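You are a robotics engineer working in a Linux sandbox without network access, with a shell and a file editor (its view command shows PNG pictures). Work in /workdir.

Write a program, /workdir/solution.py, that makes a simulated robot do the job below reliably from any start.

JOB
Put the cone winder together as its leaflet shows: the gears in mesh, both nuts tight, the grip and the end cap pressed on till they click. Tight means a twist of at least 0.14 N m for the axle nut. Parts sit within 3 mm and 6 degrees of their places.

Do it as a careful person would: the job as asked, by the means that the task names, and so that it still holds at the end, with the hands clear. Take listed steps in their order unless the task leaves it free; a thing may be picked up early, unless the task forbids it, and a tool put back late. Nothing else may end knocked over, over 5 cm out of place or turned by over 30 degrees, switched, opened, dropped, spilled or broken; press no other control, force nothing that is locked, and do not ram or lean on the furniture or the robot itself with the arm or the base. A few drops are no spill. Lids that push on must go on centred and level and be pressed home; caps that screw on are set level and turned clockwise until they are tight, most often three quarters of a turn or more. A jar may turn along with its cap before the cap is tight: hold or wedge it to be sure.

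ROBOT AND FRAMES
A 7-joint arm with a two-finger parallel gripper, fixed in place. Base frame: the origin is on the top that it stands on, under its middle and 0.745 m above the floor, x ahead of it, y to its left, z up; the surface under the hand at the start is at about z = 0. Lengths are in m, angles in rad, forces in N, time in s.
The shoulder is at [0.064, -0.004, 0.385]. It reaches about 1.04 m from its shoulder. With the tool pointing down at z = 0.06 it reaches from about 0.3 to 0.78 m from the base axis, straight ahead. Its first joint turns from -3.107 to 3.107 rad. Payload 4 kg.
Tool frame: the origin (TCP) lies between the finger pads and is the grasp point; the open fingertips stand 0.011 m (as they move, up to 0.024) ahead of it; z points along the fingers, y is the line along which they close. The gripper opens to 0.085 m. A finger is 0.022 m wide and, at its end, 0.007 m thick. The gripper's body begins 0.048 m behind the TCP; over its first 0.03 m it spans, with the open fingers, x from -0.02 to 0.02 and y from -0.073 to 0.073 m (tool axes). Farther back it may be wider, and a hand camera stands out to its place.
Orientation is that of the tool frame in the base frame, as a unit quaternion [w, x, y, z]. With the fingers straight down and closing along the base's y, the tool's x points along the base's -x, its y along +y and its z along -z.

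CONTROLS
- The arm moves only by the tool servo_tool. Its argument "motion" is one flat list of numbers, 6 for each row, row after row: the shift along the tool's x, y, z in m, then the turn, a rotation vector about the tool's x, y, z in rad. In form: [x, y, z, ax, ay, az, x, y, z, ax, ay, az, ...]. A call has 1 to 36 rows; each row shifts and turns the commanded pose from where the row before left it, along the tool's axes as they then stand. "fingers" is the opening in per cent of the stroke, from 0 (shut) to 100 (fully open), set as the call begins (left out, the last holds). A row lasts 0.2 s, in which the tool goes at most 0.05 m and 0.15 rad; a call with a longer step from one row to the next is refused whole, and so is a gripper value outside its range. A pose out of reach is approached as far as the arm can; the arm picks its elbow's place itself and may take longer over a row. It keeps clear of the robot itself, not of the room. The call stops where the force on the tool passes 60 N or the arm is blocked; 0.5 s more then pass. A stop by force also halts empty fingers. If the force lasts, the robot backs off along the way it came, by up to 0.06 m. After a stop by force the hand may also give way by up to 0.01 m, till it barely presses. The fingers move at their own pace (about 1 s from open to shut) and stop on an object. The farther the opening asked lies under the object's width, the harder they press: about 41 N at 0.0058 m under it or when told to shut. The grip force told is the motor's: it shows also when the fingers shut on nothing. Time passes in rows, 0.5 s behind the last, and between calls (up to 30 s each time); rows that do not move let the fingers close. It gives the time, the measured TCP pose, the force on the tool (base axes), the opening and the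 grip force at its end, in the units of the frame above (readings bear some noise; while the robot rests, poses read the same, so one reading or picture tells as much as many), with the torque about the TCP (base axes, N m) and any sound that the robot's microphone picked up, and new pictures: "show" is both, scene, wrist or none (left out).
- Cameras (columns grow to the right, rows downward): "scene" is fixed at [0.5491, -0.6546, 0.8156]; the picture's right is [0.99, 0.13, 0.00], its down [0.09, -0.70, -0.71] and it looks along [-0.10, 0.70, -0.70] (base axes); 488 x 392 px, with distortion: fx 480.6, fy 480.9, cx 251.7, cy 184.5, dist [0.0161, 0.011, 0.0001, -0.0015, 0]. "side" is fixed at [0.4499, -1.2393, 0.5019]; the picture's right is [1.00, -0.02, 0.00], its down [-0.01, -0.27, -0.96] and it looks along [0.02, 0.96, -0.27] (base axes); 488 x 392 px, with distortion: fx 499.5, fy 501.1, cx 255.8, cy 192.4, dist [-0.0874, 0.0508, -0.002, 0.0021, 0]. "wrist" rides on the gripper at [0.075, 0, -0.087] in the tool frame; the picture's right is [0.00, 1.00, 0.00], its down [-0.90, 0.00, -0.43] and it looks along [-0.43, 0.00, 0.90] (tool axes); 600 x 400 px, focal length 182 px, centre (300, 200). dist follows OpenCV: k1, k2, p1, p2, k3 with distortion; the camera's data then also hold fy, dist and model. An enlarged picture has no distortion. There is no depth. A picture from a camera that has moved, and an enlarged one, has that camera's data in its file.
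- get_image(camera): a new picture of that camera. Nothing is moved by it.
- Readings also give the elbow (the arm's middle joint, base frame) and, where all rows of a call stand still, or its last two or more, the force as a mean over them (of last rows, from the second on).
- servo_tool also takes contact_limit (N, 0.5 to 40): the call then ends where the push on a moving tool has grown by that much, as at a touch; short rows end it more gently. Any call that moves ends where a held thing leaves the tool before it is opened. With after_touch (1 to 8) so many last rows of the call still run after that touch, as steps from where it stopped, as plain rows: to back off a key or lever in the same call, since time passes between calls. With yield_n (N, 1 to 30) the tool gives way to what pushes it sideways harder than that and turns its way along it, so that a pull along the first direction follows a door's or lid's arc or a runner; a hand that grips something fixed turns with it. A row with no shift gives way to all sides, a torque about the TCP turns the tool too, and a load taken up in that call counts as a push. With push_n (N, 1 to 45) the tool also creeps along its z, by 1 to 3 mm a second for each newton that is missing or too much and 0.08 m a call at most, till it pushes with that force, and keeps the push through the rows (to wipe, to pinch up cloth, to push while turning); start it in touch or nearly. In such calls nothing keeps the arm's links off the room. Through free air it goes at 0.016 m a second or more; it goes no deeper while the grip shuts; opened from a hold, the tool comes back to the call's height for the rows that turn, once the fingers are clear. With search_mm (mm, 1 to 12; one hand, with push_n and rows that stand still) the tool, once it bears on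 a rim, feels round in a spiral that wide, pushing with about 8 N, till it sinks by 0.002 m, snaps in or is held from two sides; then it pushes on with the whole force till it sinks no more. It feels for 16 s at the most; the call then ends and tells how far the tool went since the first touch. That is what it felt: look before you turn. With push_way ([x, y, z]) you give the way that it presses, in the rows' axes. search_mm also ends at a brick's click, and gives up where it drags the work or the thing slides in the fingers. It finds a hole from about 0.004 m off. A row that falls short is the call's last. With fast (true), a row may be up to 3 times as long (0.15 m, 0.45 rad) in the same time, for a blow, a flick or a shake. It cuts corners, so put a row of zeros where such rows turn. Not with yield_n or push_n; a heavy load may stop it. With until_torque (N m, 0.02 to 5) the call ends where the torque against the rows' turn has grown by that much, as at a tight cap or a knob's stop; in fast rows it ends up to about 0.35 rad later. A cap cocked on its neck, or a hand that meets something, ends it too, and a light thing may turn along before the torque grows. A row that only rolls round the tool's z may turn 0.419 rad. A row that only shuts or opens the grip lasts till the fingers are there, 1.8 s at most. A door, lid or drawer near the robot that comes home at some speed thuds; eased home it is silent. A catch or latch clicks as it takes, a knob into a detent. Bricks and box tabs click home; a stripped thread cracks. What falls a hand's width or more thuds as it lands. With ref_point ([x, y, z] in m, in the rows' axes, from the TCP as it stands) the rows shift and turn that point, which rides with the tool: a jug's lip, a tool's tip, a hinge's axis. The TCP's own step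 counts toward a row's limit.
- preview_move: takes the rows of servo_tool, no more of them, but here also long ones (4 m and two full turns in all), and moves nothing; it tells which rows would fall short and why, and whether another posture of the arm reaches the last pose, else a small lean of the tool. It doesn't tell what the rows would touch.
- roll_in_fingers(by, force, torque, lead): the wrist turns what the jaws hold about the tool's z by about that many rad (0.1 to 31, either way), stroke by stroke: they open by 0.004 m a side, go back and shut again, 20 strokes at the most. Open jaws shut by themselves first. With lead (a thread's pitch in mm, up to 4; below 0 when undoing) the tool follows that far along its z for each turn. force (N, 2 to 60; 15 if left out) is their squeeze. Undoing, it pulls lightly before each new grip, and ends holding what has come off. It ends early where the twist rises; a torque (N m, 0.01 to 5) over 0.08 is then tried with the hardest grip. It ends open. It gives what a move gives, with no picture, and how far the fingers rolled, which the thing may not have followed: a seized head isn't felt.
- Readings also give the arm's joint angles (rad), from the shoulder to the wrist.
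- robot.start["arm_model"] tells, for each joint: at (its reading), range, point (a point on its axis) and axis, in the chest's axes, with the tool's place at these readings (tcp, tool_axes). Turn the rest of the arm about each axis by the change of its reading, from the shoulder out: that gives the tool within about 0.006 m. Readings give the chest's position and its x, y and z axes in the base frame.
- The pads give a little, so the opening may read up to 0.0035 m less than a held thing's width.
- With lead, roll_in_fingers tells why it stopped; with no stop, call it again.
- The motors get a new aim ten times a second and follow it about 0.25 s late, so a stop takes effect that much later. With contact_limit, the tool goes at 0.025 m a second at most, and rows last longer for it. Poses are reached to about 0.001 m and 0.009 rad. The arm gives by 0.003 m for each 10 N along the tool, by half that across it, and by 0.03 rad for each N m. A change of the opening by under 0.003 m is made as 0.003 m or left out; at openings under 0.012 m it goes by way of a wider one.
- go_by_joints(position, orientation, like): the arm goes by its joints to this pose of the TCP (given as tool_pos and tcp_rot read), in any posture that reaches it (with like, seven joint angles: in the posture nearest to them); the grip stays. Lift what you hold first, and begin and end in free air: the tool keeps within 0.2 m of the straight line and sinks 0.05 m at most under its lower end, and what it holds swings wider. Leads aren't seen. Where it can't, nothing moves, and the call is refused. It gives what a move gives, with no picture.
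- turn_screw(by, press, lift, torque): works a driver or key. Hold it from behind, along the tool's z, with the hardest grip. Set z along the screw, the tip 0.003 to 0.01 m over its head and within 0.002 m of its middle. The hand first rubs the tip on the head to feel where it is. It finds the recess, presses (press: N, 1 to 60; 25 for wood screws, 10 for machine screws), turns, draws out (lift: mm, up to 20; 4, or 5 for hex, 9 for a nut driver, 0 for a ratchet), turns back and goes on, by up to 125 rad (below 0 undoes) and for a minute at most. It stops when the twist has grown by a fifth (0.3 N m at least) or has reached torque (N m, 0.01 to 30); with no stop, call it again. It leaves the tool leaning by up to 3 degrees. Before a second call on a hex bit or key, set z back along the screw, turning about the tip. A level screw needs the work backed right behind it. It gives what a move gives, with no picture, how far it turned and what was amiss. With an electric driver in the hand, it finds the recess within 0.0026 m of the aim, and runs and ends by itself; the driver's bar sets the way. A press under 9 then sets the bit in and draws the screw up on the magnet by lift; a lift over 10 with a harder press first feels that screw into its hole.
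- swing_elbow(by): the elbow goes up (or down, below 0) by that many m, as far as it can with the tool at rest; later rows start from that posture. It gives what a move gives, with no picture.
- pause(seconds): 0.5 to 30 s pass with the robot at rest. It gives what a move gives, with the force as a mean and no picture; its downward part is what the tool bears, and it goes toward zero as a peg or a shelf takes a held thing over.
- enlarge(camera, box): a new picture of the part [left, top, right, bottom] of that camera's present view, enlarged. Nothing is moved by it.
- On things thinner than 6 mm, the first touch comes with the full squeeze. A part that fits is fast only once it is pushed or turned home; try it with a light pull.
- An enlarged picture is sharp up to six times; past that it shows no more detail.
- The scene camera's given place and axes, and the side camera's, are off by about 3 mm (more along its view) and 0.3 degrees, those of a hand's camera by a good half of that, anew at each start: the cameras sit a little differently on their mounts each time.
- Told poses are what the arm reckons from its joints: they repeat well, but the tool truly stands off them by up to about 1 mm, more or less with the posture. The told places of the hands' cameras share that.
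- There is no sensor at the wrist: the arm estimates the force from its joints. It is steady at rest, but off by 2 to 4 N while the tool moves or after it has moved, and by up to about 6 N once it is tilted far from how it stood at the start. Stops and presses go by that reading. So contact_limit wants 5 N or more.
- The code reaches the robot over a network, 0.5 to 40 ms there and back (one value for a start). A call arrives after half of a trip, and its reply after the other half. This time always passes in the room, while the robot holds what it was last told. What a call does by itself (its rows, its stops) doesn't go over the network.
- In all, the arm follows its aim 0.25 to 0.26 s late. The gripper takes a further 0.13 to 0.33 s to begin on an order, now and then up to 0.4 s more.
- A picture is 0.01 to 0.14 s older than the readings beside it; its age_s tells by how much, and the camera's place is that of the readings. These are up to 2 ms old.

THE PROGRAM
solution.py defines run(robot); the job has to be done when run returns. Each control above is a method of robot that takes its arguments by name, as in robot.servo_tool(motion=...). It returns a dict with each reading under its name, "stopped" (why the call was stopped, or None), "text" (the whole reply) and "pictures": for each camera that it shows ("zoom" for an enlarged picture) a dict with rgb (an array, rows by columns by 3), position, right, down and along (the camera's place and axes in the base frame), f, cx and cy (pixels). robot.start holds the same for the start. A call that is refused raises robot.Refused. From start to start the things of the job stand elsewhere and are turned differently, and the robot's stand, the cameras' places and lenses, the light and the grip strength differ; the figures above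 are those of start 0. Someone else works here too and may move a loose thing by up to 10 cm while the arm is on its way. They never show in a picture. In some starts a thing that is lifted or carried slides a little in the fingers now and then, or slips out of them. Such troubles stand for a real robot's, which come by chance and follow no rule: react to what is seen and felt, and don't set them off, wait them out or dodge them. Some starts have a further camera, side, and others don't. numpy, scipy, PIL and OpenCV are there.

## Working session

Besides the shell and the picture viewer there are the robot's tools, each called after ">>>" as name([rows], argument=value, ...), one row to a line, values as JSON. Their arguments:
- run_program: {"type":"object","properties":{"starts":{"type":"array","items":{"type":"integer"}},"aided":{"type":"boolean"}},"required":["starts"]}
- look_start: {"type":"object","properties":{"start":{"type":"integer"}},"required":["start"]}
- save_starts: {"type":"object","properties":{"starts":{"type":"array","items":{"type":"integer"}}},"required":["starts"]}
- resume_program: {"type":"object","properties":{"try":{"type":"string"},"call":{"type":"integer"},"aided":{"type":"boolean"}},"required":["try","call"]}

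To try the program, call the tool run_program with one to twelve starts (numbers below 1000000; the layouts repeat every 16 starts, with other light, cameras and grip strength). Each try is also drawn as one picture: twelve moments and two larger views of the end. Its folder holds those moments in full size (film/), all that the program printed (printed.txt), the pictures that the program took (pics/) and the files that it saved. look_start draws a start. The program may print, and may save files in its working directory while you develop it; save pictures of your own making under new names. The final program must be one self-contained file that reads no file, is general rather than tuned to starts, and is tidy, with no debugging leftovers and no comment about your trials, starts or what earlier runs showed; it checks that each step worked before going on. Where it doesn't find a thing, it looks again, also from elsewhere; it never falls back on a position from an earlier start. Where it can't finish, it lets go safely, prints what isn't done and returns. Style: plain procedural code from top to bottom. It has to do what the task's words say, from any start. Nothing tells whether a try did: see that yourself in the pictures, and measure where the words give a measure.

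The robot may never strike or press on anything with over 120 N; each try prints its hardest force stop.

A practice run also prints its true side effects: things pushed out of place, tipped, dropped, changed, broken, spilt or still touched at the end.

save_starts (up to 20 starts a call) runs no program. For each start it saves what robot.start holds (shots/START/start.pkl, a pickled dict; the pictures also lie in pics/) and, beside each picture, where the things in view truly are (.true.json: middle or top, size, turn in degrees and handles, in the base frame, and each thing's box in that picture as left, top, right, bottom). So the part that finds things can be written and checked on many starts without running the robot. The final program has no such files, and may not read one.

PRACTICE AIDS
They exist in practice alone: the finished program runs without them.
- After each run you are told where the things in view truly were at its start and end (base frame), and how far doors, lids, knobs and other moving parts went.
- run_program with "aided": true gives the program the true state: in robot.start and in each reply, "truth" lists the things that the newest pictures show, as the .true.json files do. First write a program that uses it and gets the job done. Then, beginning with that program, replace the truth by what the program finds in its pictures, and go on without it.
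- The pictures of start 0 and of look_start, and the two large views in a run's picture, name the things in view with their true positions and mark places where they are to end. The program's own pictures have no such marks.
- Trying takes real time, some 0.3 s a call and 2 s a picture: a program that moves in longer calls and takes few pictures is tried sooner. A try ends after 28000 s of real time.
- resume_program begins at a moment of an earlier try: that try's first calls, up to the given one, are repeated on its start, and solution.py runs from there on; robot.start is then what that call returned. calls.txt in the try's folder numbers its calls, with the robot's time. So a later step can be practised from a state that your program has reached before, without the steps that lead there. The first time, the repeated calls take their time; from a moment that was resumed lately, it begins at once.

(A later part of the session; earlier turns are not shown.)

```bash
cd /workdir && cat src/10_geometry.py src/20_kit.py src/30_match.py
```

```text
"""Puts the cone winder together as its leaflet shows.

The hand camera finds the base board and the loose parts by matching the outlines of
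their models to its pictures. Each part is then picked up, measured in the fingers and
lowered on to its pin, and every step is checked by feel and by sight.

Poses are 4 x 4 matrices in the base frame. A part's own origin is the middle of its
underside; the board's is its middle at table height, with y towards the leaflet.
"""
from types import SimpleNamespace

import cv2
import numpy as np
from numpy.linalg import inv, norm
from scipy.ndimage import binary_fill_holes
from scipy.optimize import least_squares
from scipy.spatial import Delaunay, cKDTree
from scipy.spatial.transform import Rotation

MM = 0.001
PI = np.pi

# What the program knows at present about the robot and the things on the table.
now = SimpleNamespace()


# ---------------------------------------------------------------- poses

def pose(place=(0, 0, 0), turn=(0, 0, 0)):
    T = np.eye(4)
    T[:3, :3] = cv2.Rodrigues(np.array(turn, float))[0]
    T[:3, 3] = place
    return T


def level(place=(0, 0, 0), yaw=0.0):
    return pose(place, (0, 0, yaw))


def spun(T, angle):
    return T @ level(yaw=angle)


def raised(T, height):
    return pose((0, 0, height)) @ T


def apply(T, points):
    return np.asarray(points) @ T[:3, :3].T + T[:3, 3]


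def turn_of(T):
    return Rotation.from_matrix(T[:3, :3]).as_rotvec()


def yaw_of(T):
    """The bearing of a pose's x axis, read from its y axis, which stays level in a tilt."""
    return np.arctan2(-T[0, 1], T[1, 1])


def lean_of(T):
    return np.arccos(np.clip(T[2, 2], -1, 1))


def apart(A, B):
    return norm(A[:2, 3] - B[:2, 3])


def hand_pose(place, yaw, tilt=0.0):
    """The fingers down, the camera's side towards `yaw`, tilted about the line they close along."""
    return level(place, yaw) @ pose(turn=(PI, 0, 0)) @ pose(turn=(0, tilt, 0))


def heading(angle):
    return np.array([np.cos(angle), np.sin(angle), 0.0])


def wrap(angle, period=2 * PI):
    return (angle + period / 2) % period - period / 2


# ---------------------------------------------------------------- shapes (drawn in mm)

def lathe(profile, at=(0, 0), sides=32):
    """A turned shape, as rings of points, from a list of (radius, height)."""
    a = np.arange(sides) * 2 * PI / sides
    rings = [np.c_[at[0] + r * np.cos(a), at[1] + r * np.sin(a), 0 * a + z] for r, z in profile]
    return np.array(rings) * MM


def prism(corners, foot, top):
    rim = np.array(corners, float)
    core = rim.mean(0) + (rim - rim.mean(0)) * 0.01
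    rings = ((core, foot), (rim, foot), (rim, top), (core, top))
    return np.array([np.c_[ring, np.full(len(rim), z)] for ring, z in rings]) * MM


def block(x, y, foot, top, at=(0, 0)):
    return prism(np.array([(-x, -y), (x, -y), (x, y), (-x, y)]) + at, foot, top)


def gear(teeth, top):
    pitch = 1.6 * teeth
    flank = [(pitch - 3.55, 2.4), (pitch - 0.2, 2.25), (pitch + 3.05, 0.85)]
    tooth = [(r, -half) for r, half in flank] + flank[::-1]
    angles = np.arange(teeth) * 2 * PI / teeth
    return prism([r * heading(a + half / r)[:2] for a in angles for r, half in tooth], 0, top)


def stepped_pin(at, shoulder, top):
    return lathe([(4, 18), (4, shoulder - 0.6), (3.4, shoulder), (3, shoulder),
                  (3, top - 1), (2, top), (0.1, top)], at, 24)


def solid(*shapes, spacing=1.5 * MM):
    """A model for matching: its faces, and points along its edges with the faces beside them."""
    quads, normals, edges = [], [], []
    for V in shapes:
        W = np.roll(V, -1, 1)
        Q = np.stack([V[:-1], W[:-1], W[1:], V[1:]], 2)
        N = np.cross(Q[:, :, 2] - Q[:, :, 0], Q[:, :, 3] - Q[:, :, 1])
        N /= norm(N, axis=-1, keepdims=True) + 1e-15
        quads.append(Q.reshape(-1, 4, 3))
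        normals.append(N.reshape(-1, 3))
        edges.append(np.stack([V[1:-1], W[1:-1], N[:-1], N[1:]], 2).reshape(-1, 4, 3))
        edges.append(np.stack([V[:-1], V[1:], np.roll(N, 1, 1), N], 2).reshape(-1, 4, 3))
    E = np.concatenate(edges)
    E = E[np.sum(E[:, 2] * E[:, 3], 1) < 0.99999]
    length = norm(E[:, 1] - E[:, 0], axis=1)
    count = np.maximum(1, np.round(length / spacing)).astype(int)
    share = np.concatenate([(np.arange(n) + 0.5) / n for n in count])[:, None]
    E, length, count = (np.repeat(v, count, 0) for v in (E, length, count))
    return SimpleNamespace(
        quads=np.concatenate(quads), normals=np.concatenate(normals),
        points=E[:, 0] + share * (E[:, 1] - E[:, 0]), along=(E[:, 1] - E[:, 0]) / length[:, None],
        faces=E[:, 2:], length=length / count, crease=np.sum(E[:, 2] * E[:, 3], 1) < 0.8)


def skin(*shapes, spacing=4 * MM):
    """Points spread over the surface of shapes, for measuring clearances."""
    points = []
    for V in shapes:
        W = np.roll(V, -1, 1)
        for a, b, c, d in np.stack([V[:-1], W[:-1], V[1:], W[1:]], 2).reshape(-1, 4, 3):
            u = np.linspace(0, 1, 2 + int(max(norm(b - a), norm(d - c)) / spacing))[:, None, None]
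            v = np.linspace(0, 1, 2 + int(norm(c - a) / spacing))[:, None]
            points.append(((a + (b - a) * u) * (1 - v) + (c + (d - c) * u) * v).reshape(-1, 3))
    points = np.concatenate(points)
    return points[np.unique(np.round(points / spacing), axis=0, return_index=True)[1]]


# ---------------------------------------------------------------- the kit

AXLE_1, AXLE_2, AXLE_3 = (-88, 0), (-7.4, 0), (44.2, 0)
ROLLER_PIN, DOWELS, CRANK_PIN = (112, -30), (112, 27), (-37, 0)

PINS = [stepped_pin(AXLE_1, 53.5, 64.3), stepped_pin(AXLE_2, 53.5, 64.3),
        lathe([(4, 18), (4, 65.6), (2.8, 66.8), (0.1, 66.8)], AXLE_3, 24),
        stepped_pin(ROLLER_PIN, 43.2, 51.7)]
PINS += [lathe([(3, 18), (3, 29.5), (2, 30.5), (0.1, 30.5)], np.add(DOWELS, (0, y)), 24)
         for y in (-11, 11)]
SCREWS = [lathe([(4.5, 17), (4.5, 17.6), (3.5, 18.6), (0.1, 18.6)], (x, y), 24)
          for x in (-138.2, 138.2) for y in (-48.15, 48.15)]
BOARD_MODEL = solid(*PINS, *SCREWS)
SLAB_MODEL = solid(block(150, 60, 0, 18), spacing=4 * MM)
BOARD_SKIN = skin(block(150, 60, 0, 18), *PINS)

# The leaflet leans back from its foot edge, which is its origin.
LEAFLET_LEAN = 0.471
LEAFLET_MODEL = solid(apply(pose(turn=(-LEAFLET_LEAN, 0, 0)), block(210, 0.5, 0, 297)), spacing=5 * MM)

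PIN_ON_CRANK = lathe([(4, 12), (4, 35), (3, 36), (0.1, 36)], CRANK_PIN, 24)
PIN_ON_CRANK_MODEL = solid(PIN_ON_CRANK)
GUIDE_EYE = apply(pose((0, 0, 0.0963), (0, PI / 2, 0)), lathe(
    [(7.85 + 2.67 * np.cos(a), 2.67 * np.sin(a)) for a in np.linspace(-PI, PI, 13)], sides=24))
GUIDE_HOLES = [lathe([(3.5, 16.22), (3.4, 16.22), (3.4, 15)], (0, y), 16) for y in (-11, 11)]


def kind_of(name, shapes, tint, shows, width, reach, waist, count=1, repeats=0, squeeze=7, proud=0):
    """A kind of part, of which the kit has `count`. Its tint is its colour against the table's,
    and it `shows` that share of its edges in a picture. The fingertips go down to `reach` mm above
    its underside; the pads bear at its `waist`, `width` mm apart, and close by `squeeze` mm more.
    Its outline `repeats` so often in a full turn (0: it is round). It stands `proud` of its seat
    by so many mm until it is pressed or screwed home."""
    points = skin(*shapes)
    height, radius = max(shape[..., 2].max() for shape in shapes), norm(points[:, :2], axis=1).max()
    return SimpleNamespace(
        name=name, model=solid(*shapes), skin=points, tint=np.array(tint), shows=shows,
        width=width * MM, reach=reach * MM, waist=waist * MM, count=count, repeats=repeats,
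        squeeze=squeeze * MM, proud=proud * MM, height=height, radius=radius,
        size=max(height, 2 * radius), middle=np.array([0, 0, points[:, 2].mean()]))


COLLAR = kind_of(
    "collar", [lathe([(4.25, 5), (4.25, 0), (9.2, 0), (10, 0.8), (10, 9.2), (9.2, 10), (4.25, 10), (4.25, 5)])],
    tint=(0.03, 0.01, 0.45), shows=0.82, width=20, reach=2.5, waist=5, count=3)
CRANK = kind_of(
    "crank gear", [gear(32, 12), lathe([(15, 12), (15, 24), (4.2, 24), (4.2, 12)]), PIN_ON_CRANK],
    tint=(0.1, -0.17, 0.3), shows=0.48, width=30, reach=14, waist=19, repeats=32)
IDLER = kind_of(
    "idler gear", [gear(18, 12), lathe([(12, 12), (12, 24), (4.25, 24), (4.25, 12)])],
    tint=(0.33, -0.21, -0.45), shows=0.43, width=24, reach=14, waist=12, repeats=18)
NUT = kind_of(
    "nut", [lathe([(3.2, 6), (3.2, 0), (7, 0), (7, 4.5), (11, 4.5), (11, 12.4), (10.4, 13), (3.2, 13), (3.2, 6)])],
    tint=(0.22, -0.85, -0.2), shows=0.78, width=22, reach=3.5, waist=8.5, count=2, proud=6.5)
GRIP = kind_of(
    "grip", [lathe([(4.3, 20), (4.3, 0), (8.3, 0), (8.3, 24), (11.2, 35.5), (11.2, 38), (10.4, 44),
                    (9.2, 46.7), (6.8, 48), (0.1, 48)])],
    tint=(0.96, -0.17, -0.65), shows=0.78, width=23, reach=20, waist=37, proud=1.5)
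SPINDLE = kind_of(
    "spindle", [gear(14, 14), lathe([(0.1, 15.6), (27.2, 15.6), (27.2, 19.2), (22.6, 19.2),
                                     (12.75, 94.7), (8.1, 99.2), (0.1, 99.2)])],
    tint=(0.17, -0.28, 0.05), shows=0.55, width=34.6, reach=60, waist=62, repeats=14)
ROLLER = kind_of(
    "roller", [lathe([(4.15, 12), (4.15, 0), (12.2, 0), (13, 0.8), (13, 7.2), (9.2, 9.5), (9.2, 14.5),
                      (13, 16.8), (13, 23.2), (12.2, 24), (4.15, 24), (4.15, 12)])],
    tint=(-0.34, 0.21, -0.3), shows=0.68, width=26, reach=3, waist=12)
CAP = kind_of(
    "end cap", [lathe([(3.5, 8), (3.5, 0), (9, 0), (9, 11), (8.55, 12.05), (7.5, 12.5), (0.1, 12.5)])],
    tint=(0.02, 0.02, -0.85), shows=0.8, width=18, reach=2.5, waist=6, proud=1.5)
GUIDE = kind_of(
    "yarn guide", [block(10.9, 19.8, 0, 16.2), block(6.8, 6.7, 16.2, 86.8), GUIDE_EYE, *GUIDE_HOLES],
    tint=(0.4, -0.26, -0.9), shows=0.62, width=13.6, reach=45, waist=58, repeats=2)
CONE = kind_of(
    "cone", [lathe([(21.5, 15), (23.4, 0), (25.4, 0), (10.5, 110.3), (8.4, 110.3), (10.4, 95)])],
    tint=(-0.19, -0.33, -0.4), shows=0.7, width=29, reach=80, waist=82, squeeze=3.5)
KINDS = [CRANK, CONE, SPINDLE, IDLER, GUIDE, GRIP, ROLLER, NUT, COLLAR, CAP]  # the largest first
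REVERSIBLE = (COLLAR, ROLLER)


def part_of(kind, T, merit, on_table):
    """A part at pose T. It is `on_table` if it stands there upright."""
    return SimpleNamespace(kind=kind, T=T, merit=merit, on_table=on_table, fitted=False, width=kind.width)


def end_for_end(kind, T):
    return T @ pose((0, 0, kind.height), (PI, 0, 0))


def lowest(part):
    return apply(part.T, part.kind.model.points)[:, 2].min()

# ---------------------------------------------------------------- matching models to pictures

def pixels(picture, points):
    seen = apply(inv(picture.T), points)
    return seen[..., :2] / np.maximum(seen[..., 2:], 1e-3) * picture.f + picture.centre


def inside(picture, uv, margin):
    return (uv > margin).all(-1) & (uv < np.array(picture.rgb.shape[1::-1]) - 1 - margin).all(-1)


def sample(image, uv):
    uv = uv.astype(np.float32)
    return cv2.remap(image, uv[..., 0], uv[..., 1], cv2.INTER_LINEAR)


def hidden(model, eye, points):
    """Which points the model hides from the eye; all in the model's own frame."""
    height = np.sum((eye - model.quads[:, 0]) * model.normals, 1)
    front = height > 0
    quads, rays = model.quads[front] - eye, points - eye
    sides = np.cross(quads, np.roll(quads, -1, 1))
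    hit = rays @ model.normals[front].T + height[front] < -0.3 * MM
    for k in range(4):
        hit &= rays @ sides[:, k].T <= 0
    return hit.any(1)


def outline(model, T, picture, covers=()):
    """The edge points of a model at pose T that a picture shows: where they are on the model
    and in the picture, their normals there, and the length in pixels that each stands for."""
    eye = picture.T[:3, 3]
    own_eye = apply(inv(T), eye)
    facing = np.einsum("ijk,ik->ij", model.faces, own_eye - model.points) > 0
    i = np.flatnonzero((facing[:, 0] != facing[:, 1]) | (facing[:, 0] & model.crease))
    i = i[inside(picture, pixels(picture, apply(T, model.points[i])), 3)]
    for cover, U in [*picture.fingers, *covers, (model, T)]:
        i = i[~hidden(cover, apply(inv(U), eye), apply(inv(U) @ T, model.points[i]))]
    points = model.points[i]
    uv = pixels(picture, apply(T, points))
    step = (pixels(picture, apply(T, points + 1e-4 * model.along[i])) - uv) * 1e4
    scale = norm(step, axis=1) + 1e-9
    return SimpleNamespace(points=points, uv=uv, weight=scale * model.length[i],
                           normal=np.c_[-step[:, 1], step[:, 0]] / scale[:, None])


def contrast(picture, uv, normal, blur):
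    """How steeply the picture changes at uv (edge points by trials), across and along the edge."""
    if blur not in picture.slopes:
        image = cv2.GaussianBlur(np.sqrt(picture.rgb.astype(np.float32) + 4), (0, 0), blur)
        picture.slopes[blur] = [cv2.Sobel(image, cv2.CV_32F, *way, scale=blur / 8)
                                for way in ((1, 0), (0, 1))]
    gx, gy = (sample(slope, uv) for slope in picture.slopes[blur])
    nx, ny = normal.T[:, :, None, None].astype(np.float32)
    return norm(gx * nx + gy * ny, axis=-1), norm(gy * nx - gx * ny, axis=-1)


def best_shift(picture, edge, reach, step=2.0, blur=1.5):
    """The best agreement (up to 1) of an outline with the picture's edges within `reach`
    pixels, and the shift that gives it."""
    if len(edge.uv) < 8:
        return 0.0, np.zeros(2)
    some = slice(None, None, len(edge.uv) // (150 if reach else 2000) + 1)
    steps = np.arange(-reach, reach + 0.1, step)
    shifts = np.stack(np.meshgrid(steps, steps), -1).reshape(-1, 2)
    across, along = contrast(picture, edge.uv[some, None] + shifts, edge.normal[some], blur)
    agreement = (across ** 2 - along ** 2) / (across ** 2 + along ** 2 + 0.12 ** 2)
    score = np.average(agreement * (0.6 + 0.4 * across / (across + 0.6)), 0, edge.weight[some])
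    return score.max(), shifts[np.argmax(score)]


def match_score(model, T, picture, covers=()):
    return best_shift(picture, outline(model, T, picture, covers), 0, blur=1.2)[0]


def nearest_edges(picture, uv, normal, reach):
    """The nearest edge along each normal, in pixels, and how far it can be trusted."""
    steps = np.arange(-reach - 0.5, reach + 0.6, 0.5)
    across, along = contrast(picture, uv[:, None] + steps[:, None] * normal[:, None], normal, 1.0)
    before, here, after = across[:, :-2], across[:, 1:-1], across[:, 2:]
    peak = (here >= before) & (here > after) & (here > 1.5 * along[:, 1:-1])
    merit = peak * here / (here + 0.25) * np.exp(-(steps[1:-1] / reach) ** 2)
    best = np.arange(len(uv)), np.argmax(merit, 1)
    a, b, c = before[best], here[best], after[best]
    offset = steps[1:-1][best[1]] + 0.25 * np.clip((a - c) / (a - 2 * b + c - 1e-9), -1, 1)
    return offset, (merit[best] > 0) * b ** 2 / (b ** 2 + 0.15 ** 2)


def fit(model, T, pictures, spread, covers=(), search=0, reaches=(5, 3, 2.5), frame=None):
    """Draws a model's pose T to the edges in the pictures. `spread` tells how far it may be off
    along and about the axes of `frame`; six more numbers do the same for the camera's mount.
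    Returns the pose, its score and the correction of the mount."""
    frame = pose(T[:3, 3]) if frame is None else frame
    spread = np.r_[spread, np.zeros(12 - len(spread))]
    free = np.eye(12)[spread > 0] * spread

    def corrected(x):
        change = x @ free
        moved = frame @ pose(change[:3], change[3:6]) @ inv(frame) @ T
        return moved, pose(change[6:9], change[9:])

    def as_seen(x):
        moved, mount = corrected(x)
        return [p.eye @ inv(p.eye @ mount) @ moved for p in pictures]

    def misfit(x):
        misses = np.concatenate([
            trust * np.sum((pixels(picture, apply(U, edge.points)) - edge.uv) * edge.normal, 1)
            for picture, U, (edge, trust) in zip(pictures, as_seen(x), found)])
        soft = np.sign(misses) * reach / 3 * np.sqrt(np.log1p((misses * 3 / reach) ** 2))
        return np.r_[soft, 2 * x]

    x = np.zeros(len(free))
    for reach in reaches:
        found = []
        for picture, U in zip(pictures, as_seen(x)):
            edge, trust = outline(model, U, picture, covers), 0.0
            if len(edge.uv) >= 8:
                if search:
                    edge.uv = edge.uv + best_shift(picture, edge, search)[1]
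                offset, trust = nearest_edges(picture, edge.uv, edge.normal, reach)
                edge.uv = edge.uv + offset[:, None] * edge.normal
            found.append((edge, np.sqrt(trust * np.minimum(edge.weight, 6) / 6)))
        x, search = least_squares(misfit, x, max_nfev=10, method="lm").x, 0
    score = np.mean([match_score(model, U, p, covers) for p, U in zip(pictures, as_seen(x))])
    moved, mount = corrected(x)
    return moved, score, mount
```

```bash
cd /workdir && cat src/40_arm.py src/50_camera.py src/60_board.py
```

```text
# ---------------------------------------------------------------- the arm

SHOULDER = np.array([0.06, 0.0, 0.385])
UPPER_ARM, FOREARM, WRIST_TO_TCP = 0.4208, 0.3143, 0.3095
FULL_GAP = 0.085
OVER_PARTS, OVER_LEAFLETS = 0.125, 0.29
HAND_SKIN = np.r_[  # the gripper's body, the camera with its bracket, and the wrist, in the tool frame
    skin(block(20, 30, -100, -48), block(28.5, 15, -100, -80, (68.5, 0)), block(12.5, 20, -100, -80, (-42.5, 0)),
         spacing=8 * MM),
    skin(block(22.5, 48, -150, -137, (52.5, 0)), lathe([(60, -300), (50, -250), (47, -200), (47, -150), (40, -100)]),
         spacing=14 * MM)]


class Slipped(Exception):
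    """The held part has left the fingers."""


def tool():
    w, x, y, z = now.reading["tcp_rot"]
    return pose(now.reading["tool_pos"], Rotation.from_quat([x, y, z, w]).as_rotvec())


def bearing_of(point):
    return np.arctan2(point[1] - SHOULDER[1], point[0] - SHOULDER[0])


def fingertip(gap):
    """How far the fingertips stand ahead of the TCP at an opening."""
    return np.sqrt(0.0571 ** 2 - (gap / 2 - 0.005) ** 2) - 0.0325


def hand_skin(gap):
    """Points on the hand and its fingers at an opening, in the tool frame."""
    tip, half = fingertip(gap), gap / 2
    rib = np.array([(0.011, half, tip), (0.011, half + 0.007, tip), (0.011, half + 0.013, tip - 0.007),
                    (0.014, half + 0.014, tip - 0.037), (0.015, half + 0.033, tip - 0.045),
                    (0.02, 0.066 + gap / 12, -0.07), (0.02, 0.06 + gap / 6, -0.09)])
    rib = np.concatenate([np.linspace(a, b, 2 + int(norm(b - a) / 0.005)) for a, b in zip(rib, rib[1:])])
    return np.concatenate([HAND_SKIN, *(rib * (x, y, 1) for x in (-1, -0.5, 0, 0.5, 1) for y in (-1, 1))])


def forward(joints):
    """The tool's pose and the arm's Jacobian at these joint angles."""
    arm = now.robot.start["arm_model"]
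    T, axes = pose(now.robot.start["chest position"]), []
    for angle, point, axis in zip(np.subtract(joints, arm["at"]), arm["point"], arm["axis"]):
        axes.append((apply(T, point), T[:3, :3] @ axis))
        T = T @ pose(point, np.multiply(axis, angle)) @ pose(np.negative(point))
    end = pose(arm["tcp"])
    end[:3, :3] = np.transpose(arm["tool_axes"])
    T = T @ end
    points, axes = np.array(axes).transpose(1, 0, 2)
    return T, np.c_[np.cross(axes, T[:3, 3] - points), axes].T


def rough_posture(T):
    """Joint angles for T with the elbow straight over the arm's line; None if it is too near or far."""
    wrist = apply(T, (0, 0, -WRIST_TO_TCP)) - SHOULDER
    span, bearing = norm(wrist), np.arctan2(wrist[1], wrist[0])
    if not 0.25 < span < 0.73:
        return None
    shoulder = np.arccos(wrist[2] / span) - np.arccos(
        (UPPER_ARM ** 2 + span ** 2 - FOREARM ** 2) / (2 * UPPER_ARM * span))
    elbow = np.arccos((span ** 2 - UPPER_ARM ** 2 - FOREARM ** 2) / (2 * UPPER_ARM * FOREARM))
    pitch = np.arctan2(T[:3, 2] @ heading(bearing), T[2, 2]) % (2 * PI)
    roll = wrap(yaw_of(T) + PI - bearing)
    return np.array([bearing, shoulder, 0, elbow, 0, pitch - shoulder - elbow, roll])


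def roughly_in_reach(T):
    joints = rough_posture(T)
    return joints is not None and 0.4 < joints[3] < 2.46 and abs(joints[6]) < 2.75


def posture(T):
    """Joint angles that reach T without flipping the wrist; None if there are none."""
    joints = rough_posture(T)
    for _ in range(0 if joints is None else 12):
        U, J = forward(joints)
        miss = np.r_[T[:3, 3] - U[:3, 3], turn_of(T @ inv(U))]
        if np.abs(miss).max() < 1e-3:
            return joints if np.all(np.abs(joints) < (3, 2.1, 1.2, 2.52, 1.5, 2, 3.03)) else None
        joints = joints + J.T @ np.linalg.solve(J @ J.T + 1e-5 * np.eye(6), miss)
    return None


def rows_for(poses):
    steps = [inv(A) @ B for A, B in zip([now.aim, *poses], poses)]
    return [float(v) for step in steps for v in (*step[:3, 3], *turn_of(step))]


def holds():
    return now.reading["gripper_force"] > 1.5 and now.reading["finger_gap"] > 0.004


def mislay(part):
    """Forgets where a part is, and notes that it has to be looked for near there."""
    now.parts = [other for other in now.parts if other is not part]
    now.mislaid.append((part.kind, apply(part.T, part.kind.middle) * (1, 1, 0)))


def note(reading):
    """Keeps the robot's newest reading, and with it the pose of the held part."""
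    now.reading = reading
    now.clicked |= "snap" in str(reading.get("heard"))
    if now.held:
        now.held.T = tool() @ now.grasp
        if not holds():
            mislay(now.held)
            now.held, now.aim = None, tool()
            raise Slipped


def servo(poses, **options):
    """Takes the tool through poses. True if it got to the last one."""
    for first in range(0, len(poses), 36):
        some = poses[first:first + 36]
        note(now.robot.servo_tool(motion=rows_for(some), **options))
        now.aim = some[-1]
        if now.reading["stopped"] or "push_n" in options or norm((tool() - now.aim)[:3, 3]) > 0.006:
            now.aim = tool()
            return False
    return True


def line_to(T, step):
    shift, turn = (T - now.aim)[:3, 3], turn_of(inv(now.aim) @ T)
    count = max(1, int(np.ceil(max(norm(shift) / step, norm(turn) / 0.12))))
    return [pose(shift * t) @ now.aim @ pose(turn=turn * t) for t in np.arange(1, count + 1) / count]


def move(T, step=0.03):
    return servo(line_to(T, step) + [T])


def feel_to(T, limit=8):
    """Goes slowly to T, or until the tool touches something. True if it got there."""
    if servo(line_to(T, 0.004) + [T], contact_limit=limit):
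        return True
    now.aim[:3, :3] = T[:3, :3]
    return False


def would_reach(*poses):
    return "every row is in reach" in now.robot.preview_move(motion=rows_for(poses))["text"]


def set_fingers(gap):
    servo([now.aim], fingers=float(np.clip(gap / FULL_GAP * 100, 0, 100)))


def hop(T, joints):
    """Goes by the joints to T, in the given posture."""
    x, y, z, w = Rotation.from_matrix(T[:3, :3]).as_quat()
    try:
        note(now.robot.go_by_joints(position=T[:3, 3].tolist(), orientation=[w, x, y, z], like=joints.tolist()))
    except now.robot.Refused:
        return move(T)
    now.aim = tool() if now.reading["stopped"] else T
    return not now.reading["stopped"]


def cells_of(points):
    """The cells that points lie in, on a map of 2 mm cells round the board."""
    return tuple(np.moveaxis(np.clip((points - now.board[:3, 3])[..., :2] / 0.002 + 300, 0, 599), -1, 0).astype(int))


def obstacles(but=None):
    """Everything known that the hand must keep clear of, as a tree of points and a map of heights."""
    parts = [apply(part.T, part.kind.skin) for part in now.parts if part is not but and part is not now.held]
    points, heights = np.concatenate([apply(now.board, BOARD_SKIN), *parts]), np.zeros((600, 600))
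    np.maximum.at(heights, cells_of(points), points[:, 2])
    return cKDTree(points), cv2.morphologyEx(heights, cv2.MORPH_CLOSE, np.ones((4, 4)))


def gaps(things, points, enough):
    """How far points are, up to `enough`, from obstacles and the leaflet, with all that lies under
    them, and from the wall behind the leaflet."""
    tree, heights = things
    x, y, z = np.moveaxis(apply(inv(now.leaflet), points), -1, 0)
    over_leaflet = np.maximum(z * np.sin(LEAFLET_LEAN) - y * np.cos(LEAFLET_LEAN), z - 0.267)
    leaflet = norm(np.maximum(0, [np.abs(x) - 0.21, over_leaflet]), axis=0)
    nearest = tree.query(points, distance_upper_bound=enough)[0]
    nearest[(points[..., 2] < heights[cells_of(points)]) & (points[..., 2] > 0)] = 0
    return np.clip(np.min([nearest, leaflet, 0.195 - y], 0), 0, enough)


def clearance(things, points, enough):
    return gaps(things, points, enough).min()


def route(start, joints, T, headroom):
    """The lowest way from over one pose to over another that is clear of everything, as poses with
    their joint angles. Where the arm can lift no higher, the way may be as tight as its start."""
    things, body = obstacles(), hand_skin(now.reading["finger_gap"])
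    if now.held:
        body = np.r_[body, apply(now.grasp, now.held.kind.skin[::3])]

    def margins(path):
        swept = np.concatenate([apply(U, body) for U, _ in path])
        return np.array([swept[:, 2].min() - headroom, clearance(things, swept, 0.02) - 0.02])

    first = start, np.array(joints)
    for height in np.arange(0.14, 0.46, 0.02):
        ends = [raised(U, max(0, height - U[2, 3])) for U in (start, T)]
        lifted, last = ((U, posture(U)) for U in ends)
        first = first if lifted[1] is None else lifted
        if last[1] is not None:
            count = 2 + int(np.max(np.abs(last[1] - first[1]) / ((0.03,) * 6 + (0.15,))))
            between = [(forward(q)[0], q) for q in np.linspace(first[1], last[1], count)[1:-1]]
            slack = 0 if first is lifted else np.clip(0.002 - margins([first]), 0, (0.1, 0.016))
            if np.all(margins([first, *between, last]) + slack >= 0):
                return [first, *between, last]
    return None


def follow(path, T):
    """Goes up, along a route and down to T. True if it got there."""
    if path[0][0][2, 3] > now.aim[2, 3] and not move(path[0][0]):
        return False
    return all(hop(*stop) for stop in [*path[25:-5:25], path[-1]]) and move(T)


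def travel(T, headroom=OVER_PARTS):
    """Takes the tool to T, if need be by way of an easy posture over the board. True if it got there."""
    path = route(now.aim, now.reading["joint angles"], T, headroom)
    if path:
        return follow(path, T)
    via = hand_pose(now.board[:3, 3] + (0, 0, 0.25), bearing_of(now.board[:3, 3]))
    there = route(now.aim, now.reading["joint angles"], via, OVER_PARTS)
    onward = there and route(via, there[-1][1], T, headroom)
    return bool(onward) and follow(there, via) and follow(onward, T)

# ---------------------------------------------------------------- the cameras

def picture_from(shot):
    T = pose(shot["position"])
    T[:3, :3] = np.transpose([shot["right"], shot["down"], shot["along"]])
    return SimpleNamespace(T=T, f=shot["f"], centre=np.array([shot["cx"], shot["cy"]]) - 0.5,
                           rgb=shot["rgb"], slopes={}, fingers=[])


def snap(point, span):
    """An enlarged picture from the hand camera that shows `span` m around a point."""
    whole, hand = picture_from(now.robot.start["pictures"]["wrist"]), tool()
    whole.T = hand @ now.mount
    size = np.array(whole.rgb.shape[1::-1])
    half = size / 2 * np.clip(span / norm(point - whole.T[:3, 3]) * whole.f / size[1], 1 / 6, 1)
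    middle = np.clip(pixels(whole, point), half, size - half)
    reply = now.robot.enlarge(camera="wrist", box=[*map(float, np.r_[middle - half, middle + half])])
    picture = picture_from(reply["pictures"]["zoom"])
    picture.T[:3, 3] -= now.camera_error[:3, 3]
    picture.T[:3, :3] = now.camera_error[:3, :3].T @ picture.T[:3, :3]
    picture.eye = whole.T @ now.mount_error
    picture.T = picture.eye @ inv(whole.T) @ picture.T
    gap = now.reading["finger_gap"] / MM
    tip = fingertip(gap * MM) / MM
    blocks = [block(12.5, 9, tip - 60, tip + 1.2, (0, side * (gap / 2 + 8.2))) for side in (-1, 1)]
    picture.hand, picture.fingers = hand, [(solid(*blocks, spacing=1), hand)]
    return picture


def close_up(part):
    kind = part.kind
    return snap(apply(part.T, kind.middle), max(2 * kind.radius, 0.6 * kind.height) + 0.028)


def ground(centre, half, step, height=0.0):
    """A square grid of points at one height, rows along y."""
    marks = np.arange(-half, half, step)
    x, y = np.meshgrid(centre[0] + marks, centre[1] + marks)
    return np.stack([x, y, 0 * x + height], -1)


def in_view(picture, points):
    """Which points lie in the picture and, for the hand camera, ahead of the fingers."""
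    seen = inside(picture, pixels(picture, points), 1)
    if picture.fingers:
        rays = (points - picture.eye[:3, 3]) @ picture.hand[:3, :3]
        seen &= rays[..., 0] > -0.55 * rays[..., 2]
    return seen


def look_down(point, height=0.32, turn=0.0):
    """Takes the hand camera over a point; for a near or far one the hand leans towards it."""
    bearing, distance = bearing_of(point), norm((point - SHOULDER)[:2])
    tilt = np.clip(2 * (distance - np.clip(distance, 0.28, 0.62)), -0.35, 0.4) * np.cos(turn)
    reach = np.clip(distance - 0.04 * np.cos(turn) - 0.2 * tilt, 0.26, 0.62 + 0.2 * abs(tilt))
    place = SHOULDER * (1, 1, 0) + reach * heading(bearing) + (0, 0, height)
    return travel(hand_pose(place, bearing + turn, tilt), OVER_LEAFLETS)


# ---------------------------------------------------------------- finding the board

def board_guesses(picture, centre, half, step):
    """Where a picture shows an evenly warm-coloured slab of the board's size, best first."""
    points = ground(centre, half, step, 0.018)
    seen = in_view(picture, points)
    rgb = sample(picture.rgb, pixels(picture, points) * seen[..., None]).astype(np.float32) + 6
    warmth = np.clip(np.log(rgb[..., 0] ** 2 / rgb[..., 1] / rgb[..., 2]), 0, 1.5)
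    warmth = np.where(seen, warmth, 0.5).astype(np.float32)
    patch, scores = ground((0, 0), 0.19, step), []
    yaws = np.radians(np.arange(0, 180, 3))
    for yaw in yaws:
        x, y, _ = np.abs(apply(level(yaw=-yaw), patch)).transpose(2, 0, 1)
        slab = (x < 0.15) & (y < 0.06)
        rim = (x < 0.175) & (y < 0.085) & ~slab
        mean, square, around = (cv2.filter2D(image, -1, np.float32(mask / mask.sum()))
                                for image, mask in ((warmth, slab), (warmth ** 2, slab), (warmth, rim)))
        scores.append(mean - around - np.sqrt(np.abs(square - mean ** 2)))
    best, yaw, guesses = np.max(scores, 0), yaws[np.argmax(scores, 0)], []
    while len(guesses) < 2 and best.max() > 0.1:
        cell = np.unravel_index(np.argmax(best), best.shape)
        guesses.append(level(points[cell] * (1, 1, 0), yaw[cell]))
        best[norm(points - points[cell], axis=-1) < 0.15] = 0
    return guesses


def measure_board(guess):
    """Pictures the board's pins with the hand turned four ways. That gives the board's pose and
    the errors of the hand camera's told place. None if it is not the board."""
    centre = guess[:3, 3]
    now.camera_error = now.mount_error = pose()
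    if not look_down(centre):
        return None
    guess = board_guesses(snap(centre, 0.45), centre, 0.25, 0.002)
    if not guess:
        return None
    board, hands, told, pictures = guess[0], [], [], []
    for turn, height in zip((np.arange(4) - 1.5) * PI / 2, (0.2, 0.125, 0.2, 0.125)):
        if not travel(hand_pose(raised(board, height)[:3, 3], bearing_of(board[:3, 3]) + turn)):
            return None
        hands.append(tool())
        told.append(picture_from(now.robot.get_image(camera="wrist")["pictures"]["wrist"]).T)
        pictures += [snap(apply(board, (x, 0, 0.035)), 0.13) for x in (-0.08, 0.08)]

    def average(poses):
        turn = Rotation.from_matrix([T[:3, :3] for T in poses]).mean().as_rotvec()
        return pose(np.mean([T[:3, 3] for T in poses], 0), turn)

    now.mount = average([inv(hand) @ camera for hand, camera in zip(hands, told)])
    error = average([camera @ inv(hand @ now.mount) for hand, camera in zip(hands, told)])
    error[:3, 3] = np.mean([(camera - hand @ now.mount)[:3, 3] for hand, camera in zip(hands, told)], 0)
    for picture in pictures:
        picture.T[:3, 3] -= error[:3, 3]
        picture.T[:3, :3] = error[:3, :3].T @ picture.T[:3, :3]
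    spread = [0.01, 0.01, 0, 0, 0, 0.05]
    board = max((fit(BOARD_MODEL, spun(board, yaw), pictures, spread, search=40, reaches=(6,))
                 for yaw in (0, PI)), key=lambda found: found[1])[0]
    board = fit(BOARD_MODEL, board, pictures, spread, search=16, reaches=(6,))[0]
    board, score, mount_error = fit(BOARD_MODEL, board, pictures, spread + [0.002] * 3 + [0.003] * 3,
                                    search=16, reaches=(6, 4, 3, 2.5))
    if score < 0.35:
        return None
    now.camera_error, now.mount_error = error, mount_error
    return board


def find_board():
    """Looks for the board in the scene camera's picture, then with the hand camera all round."""
    size = now.robot.start["pictures"]["scene"]["rgb"].shape
    for bearing in (None, 0.0, -0.9, 0.9, -1.8, 1.8):
        if bearing is None:
            reply = now.robot.enlarge(camera="scene", box=[0, 0, size[1], size[0]])
            picture = picture_from(reply["pictures"]["zoom"])
        elif look_down(SHOULDER + 0.42 * heading(bearing), 0.42):
            picture = snap(tool()[:3, 3] * (1, 1, 0), 2.0)
        else:
            continue
        for guess in board_guesses(picture, SHOULDER, 0.9, 0.005):
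            if 0.3 < norm((guess[:3, 3] - SHOULDER)[:2]) < 0.72:
                board = measure_board(guess)
                if board is not None:
                    return board
    raise RuntimeError("the base board was not found")
```

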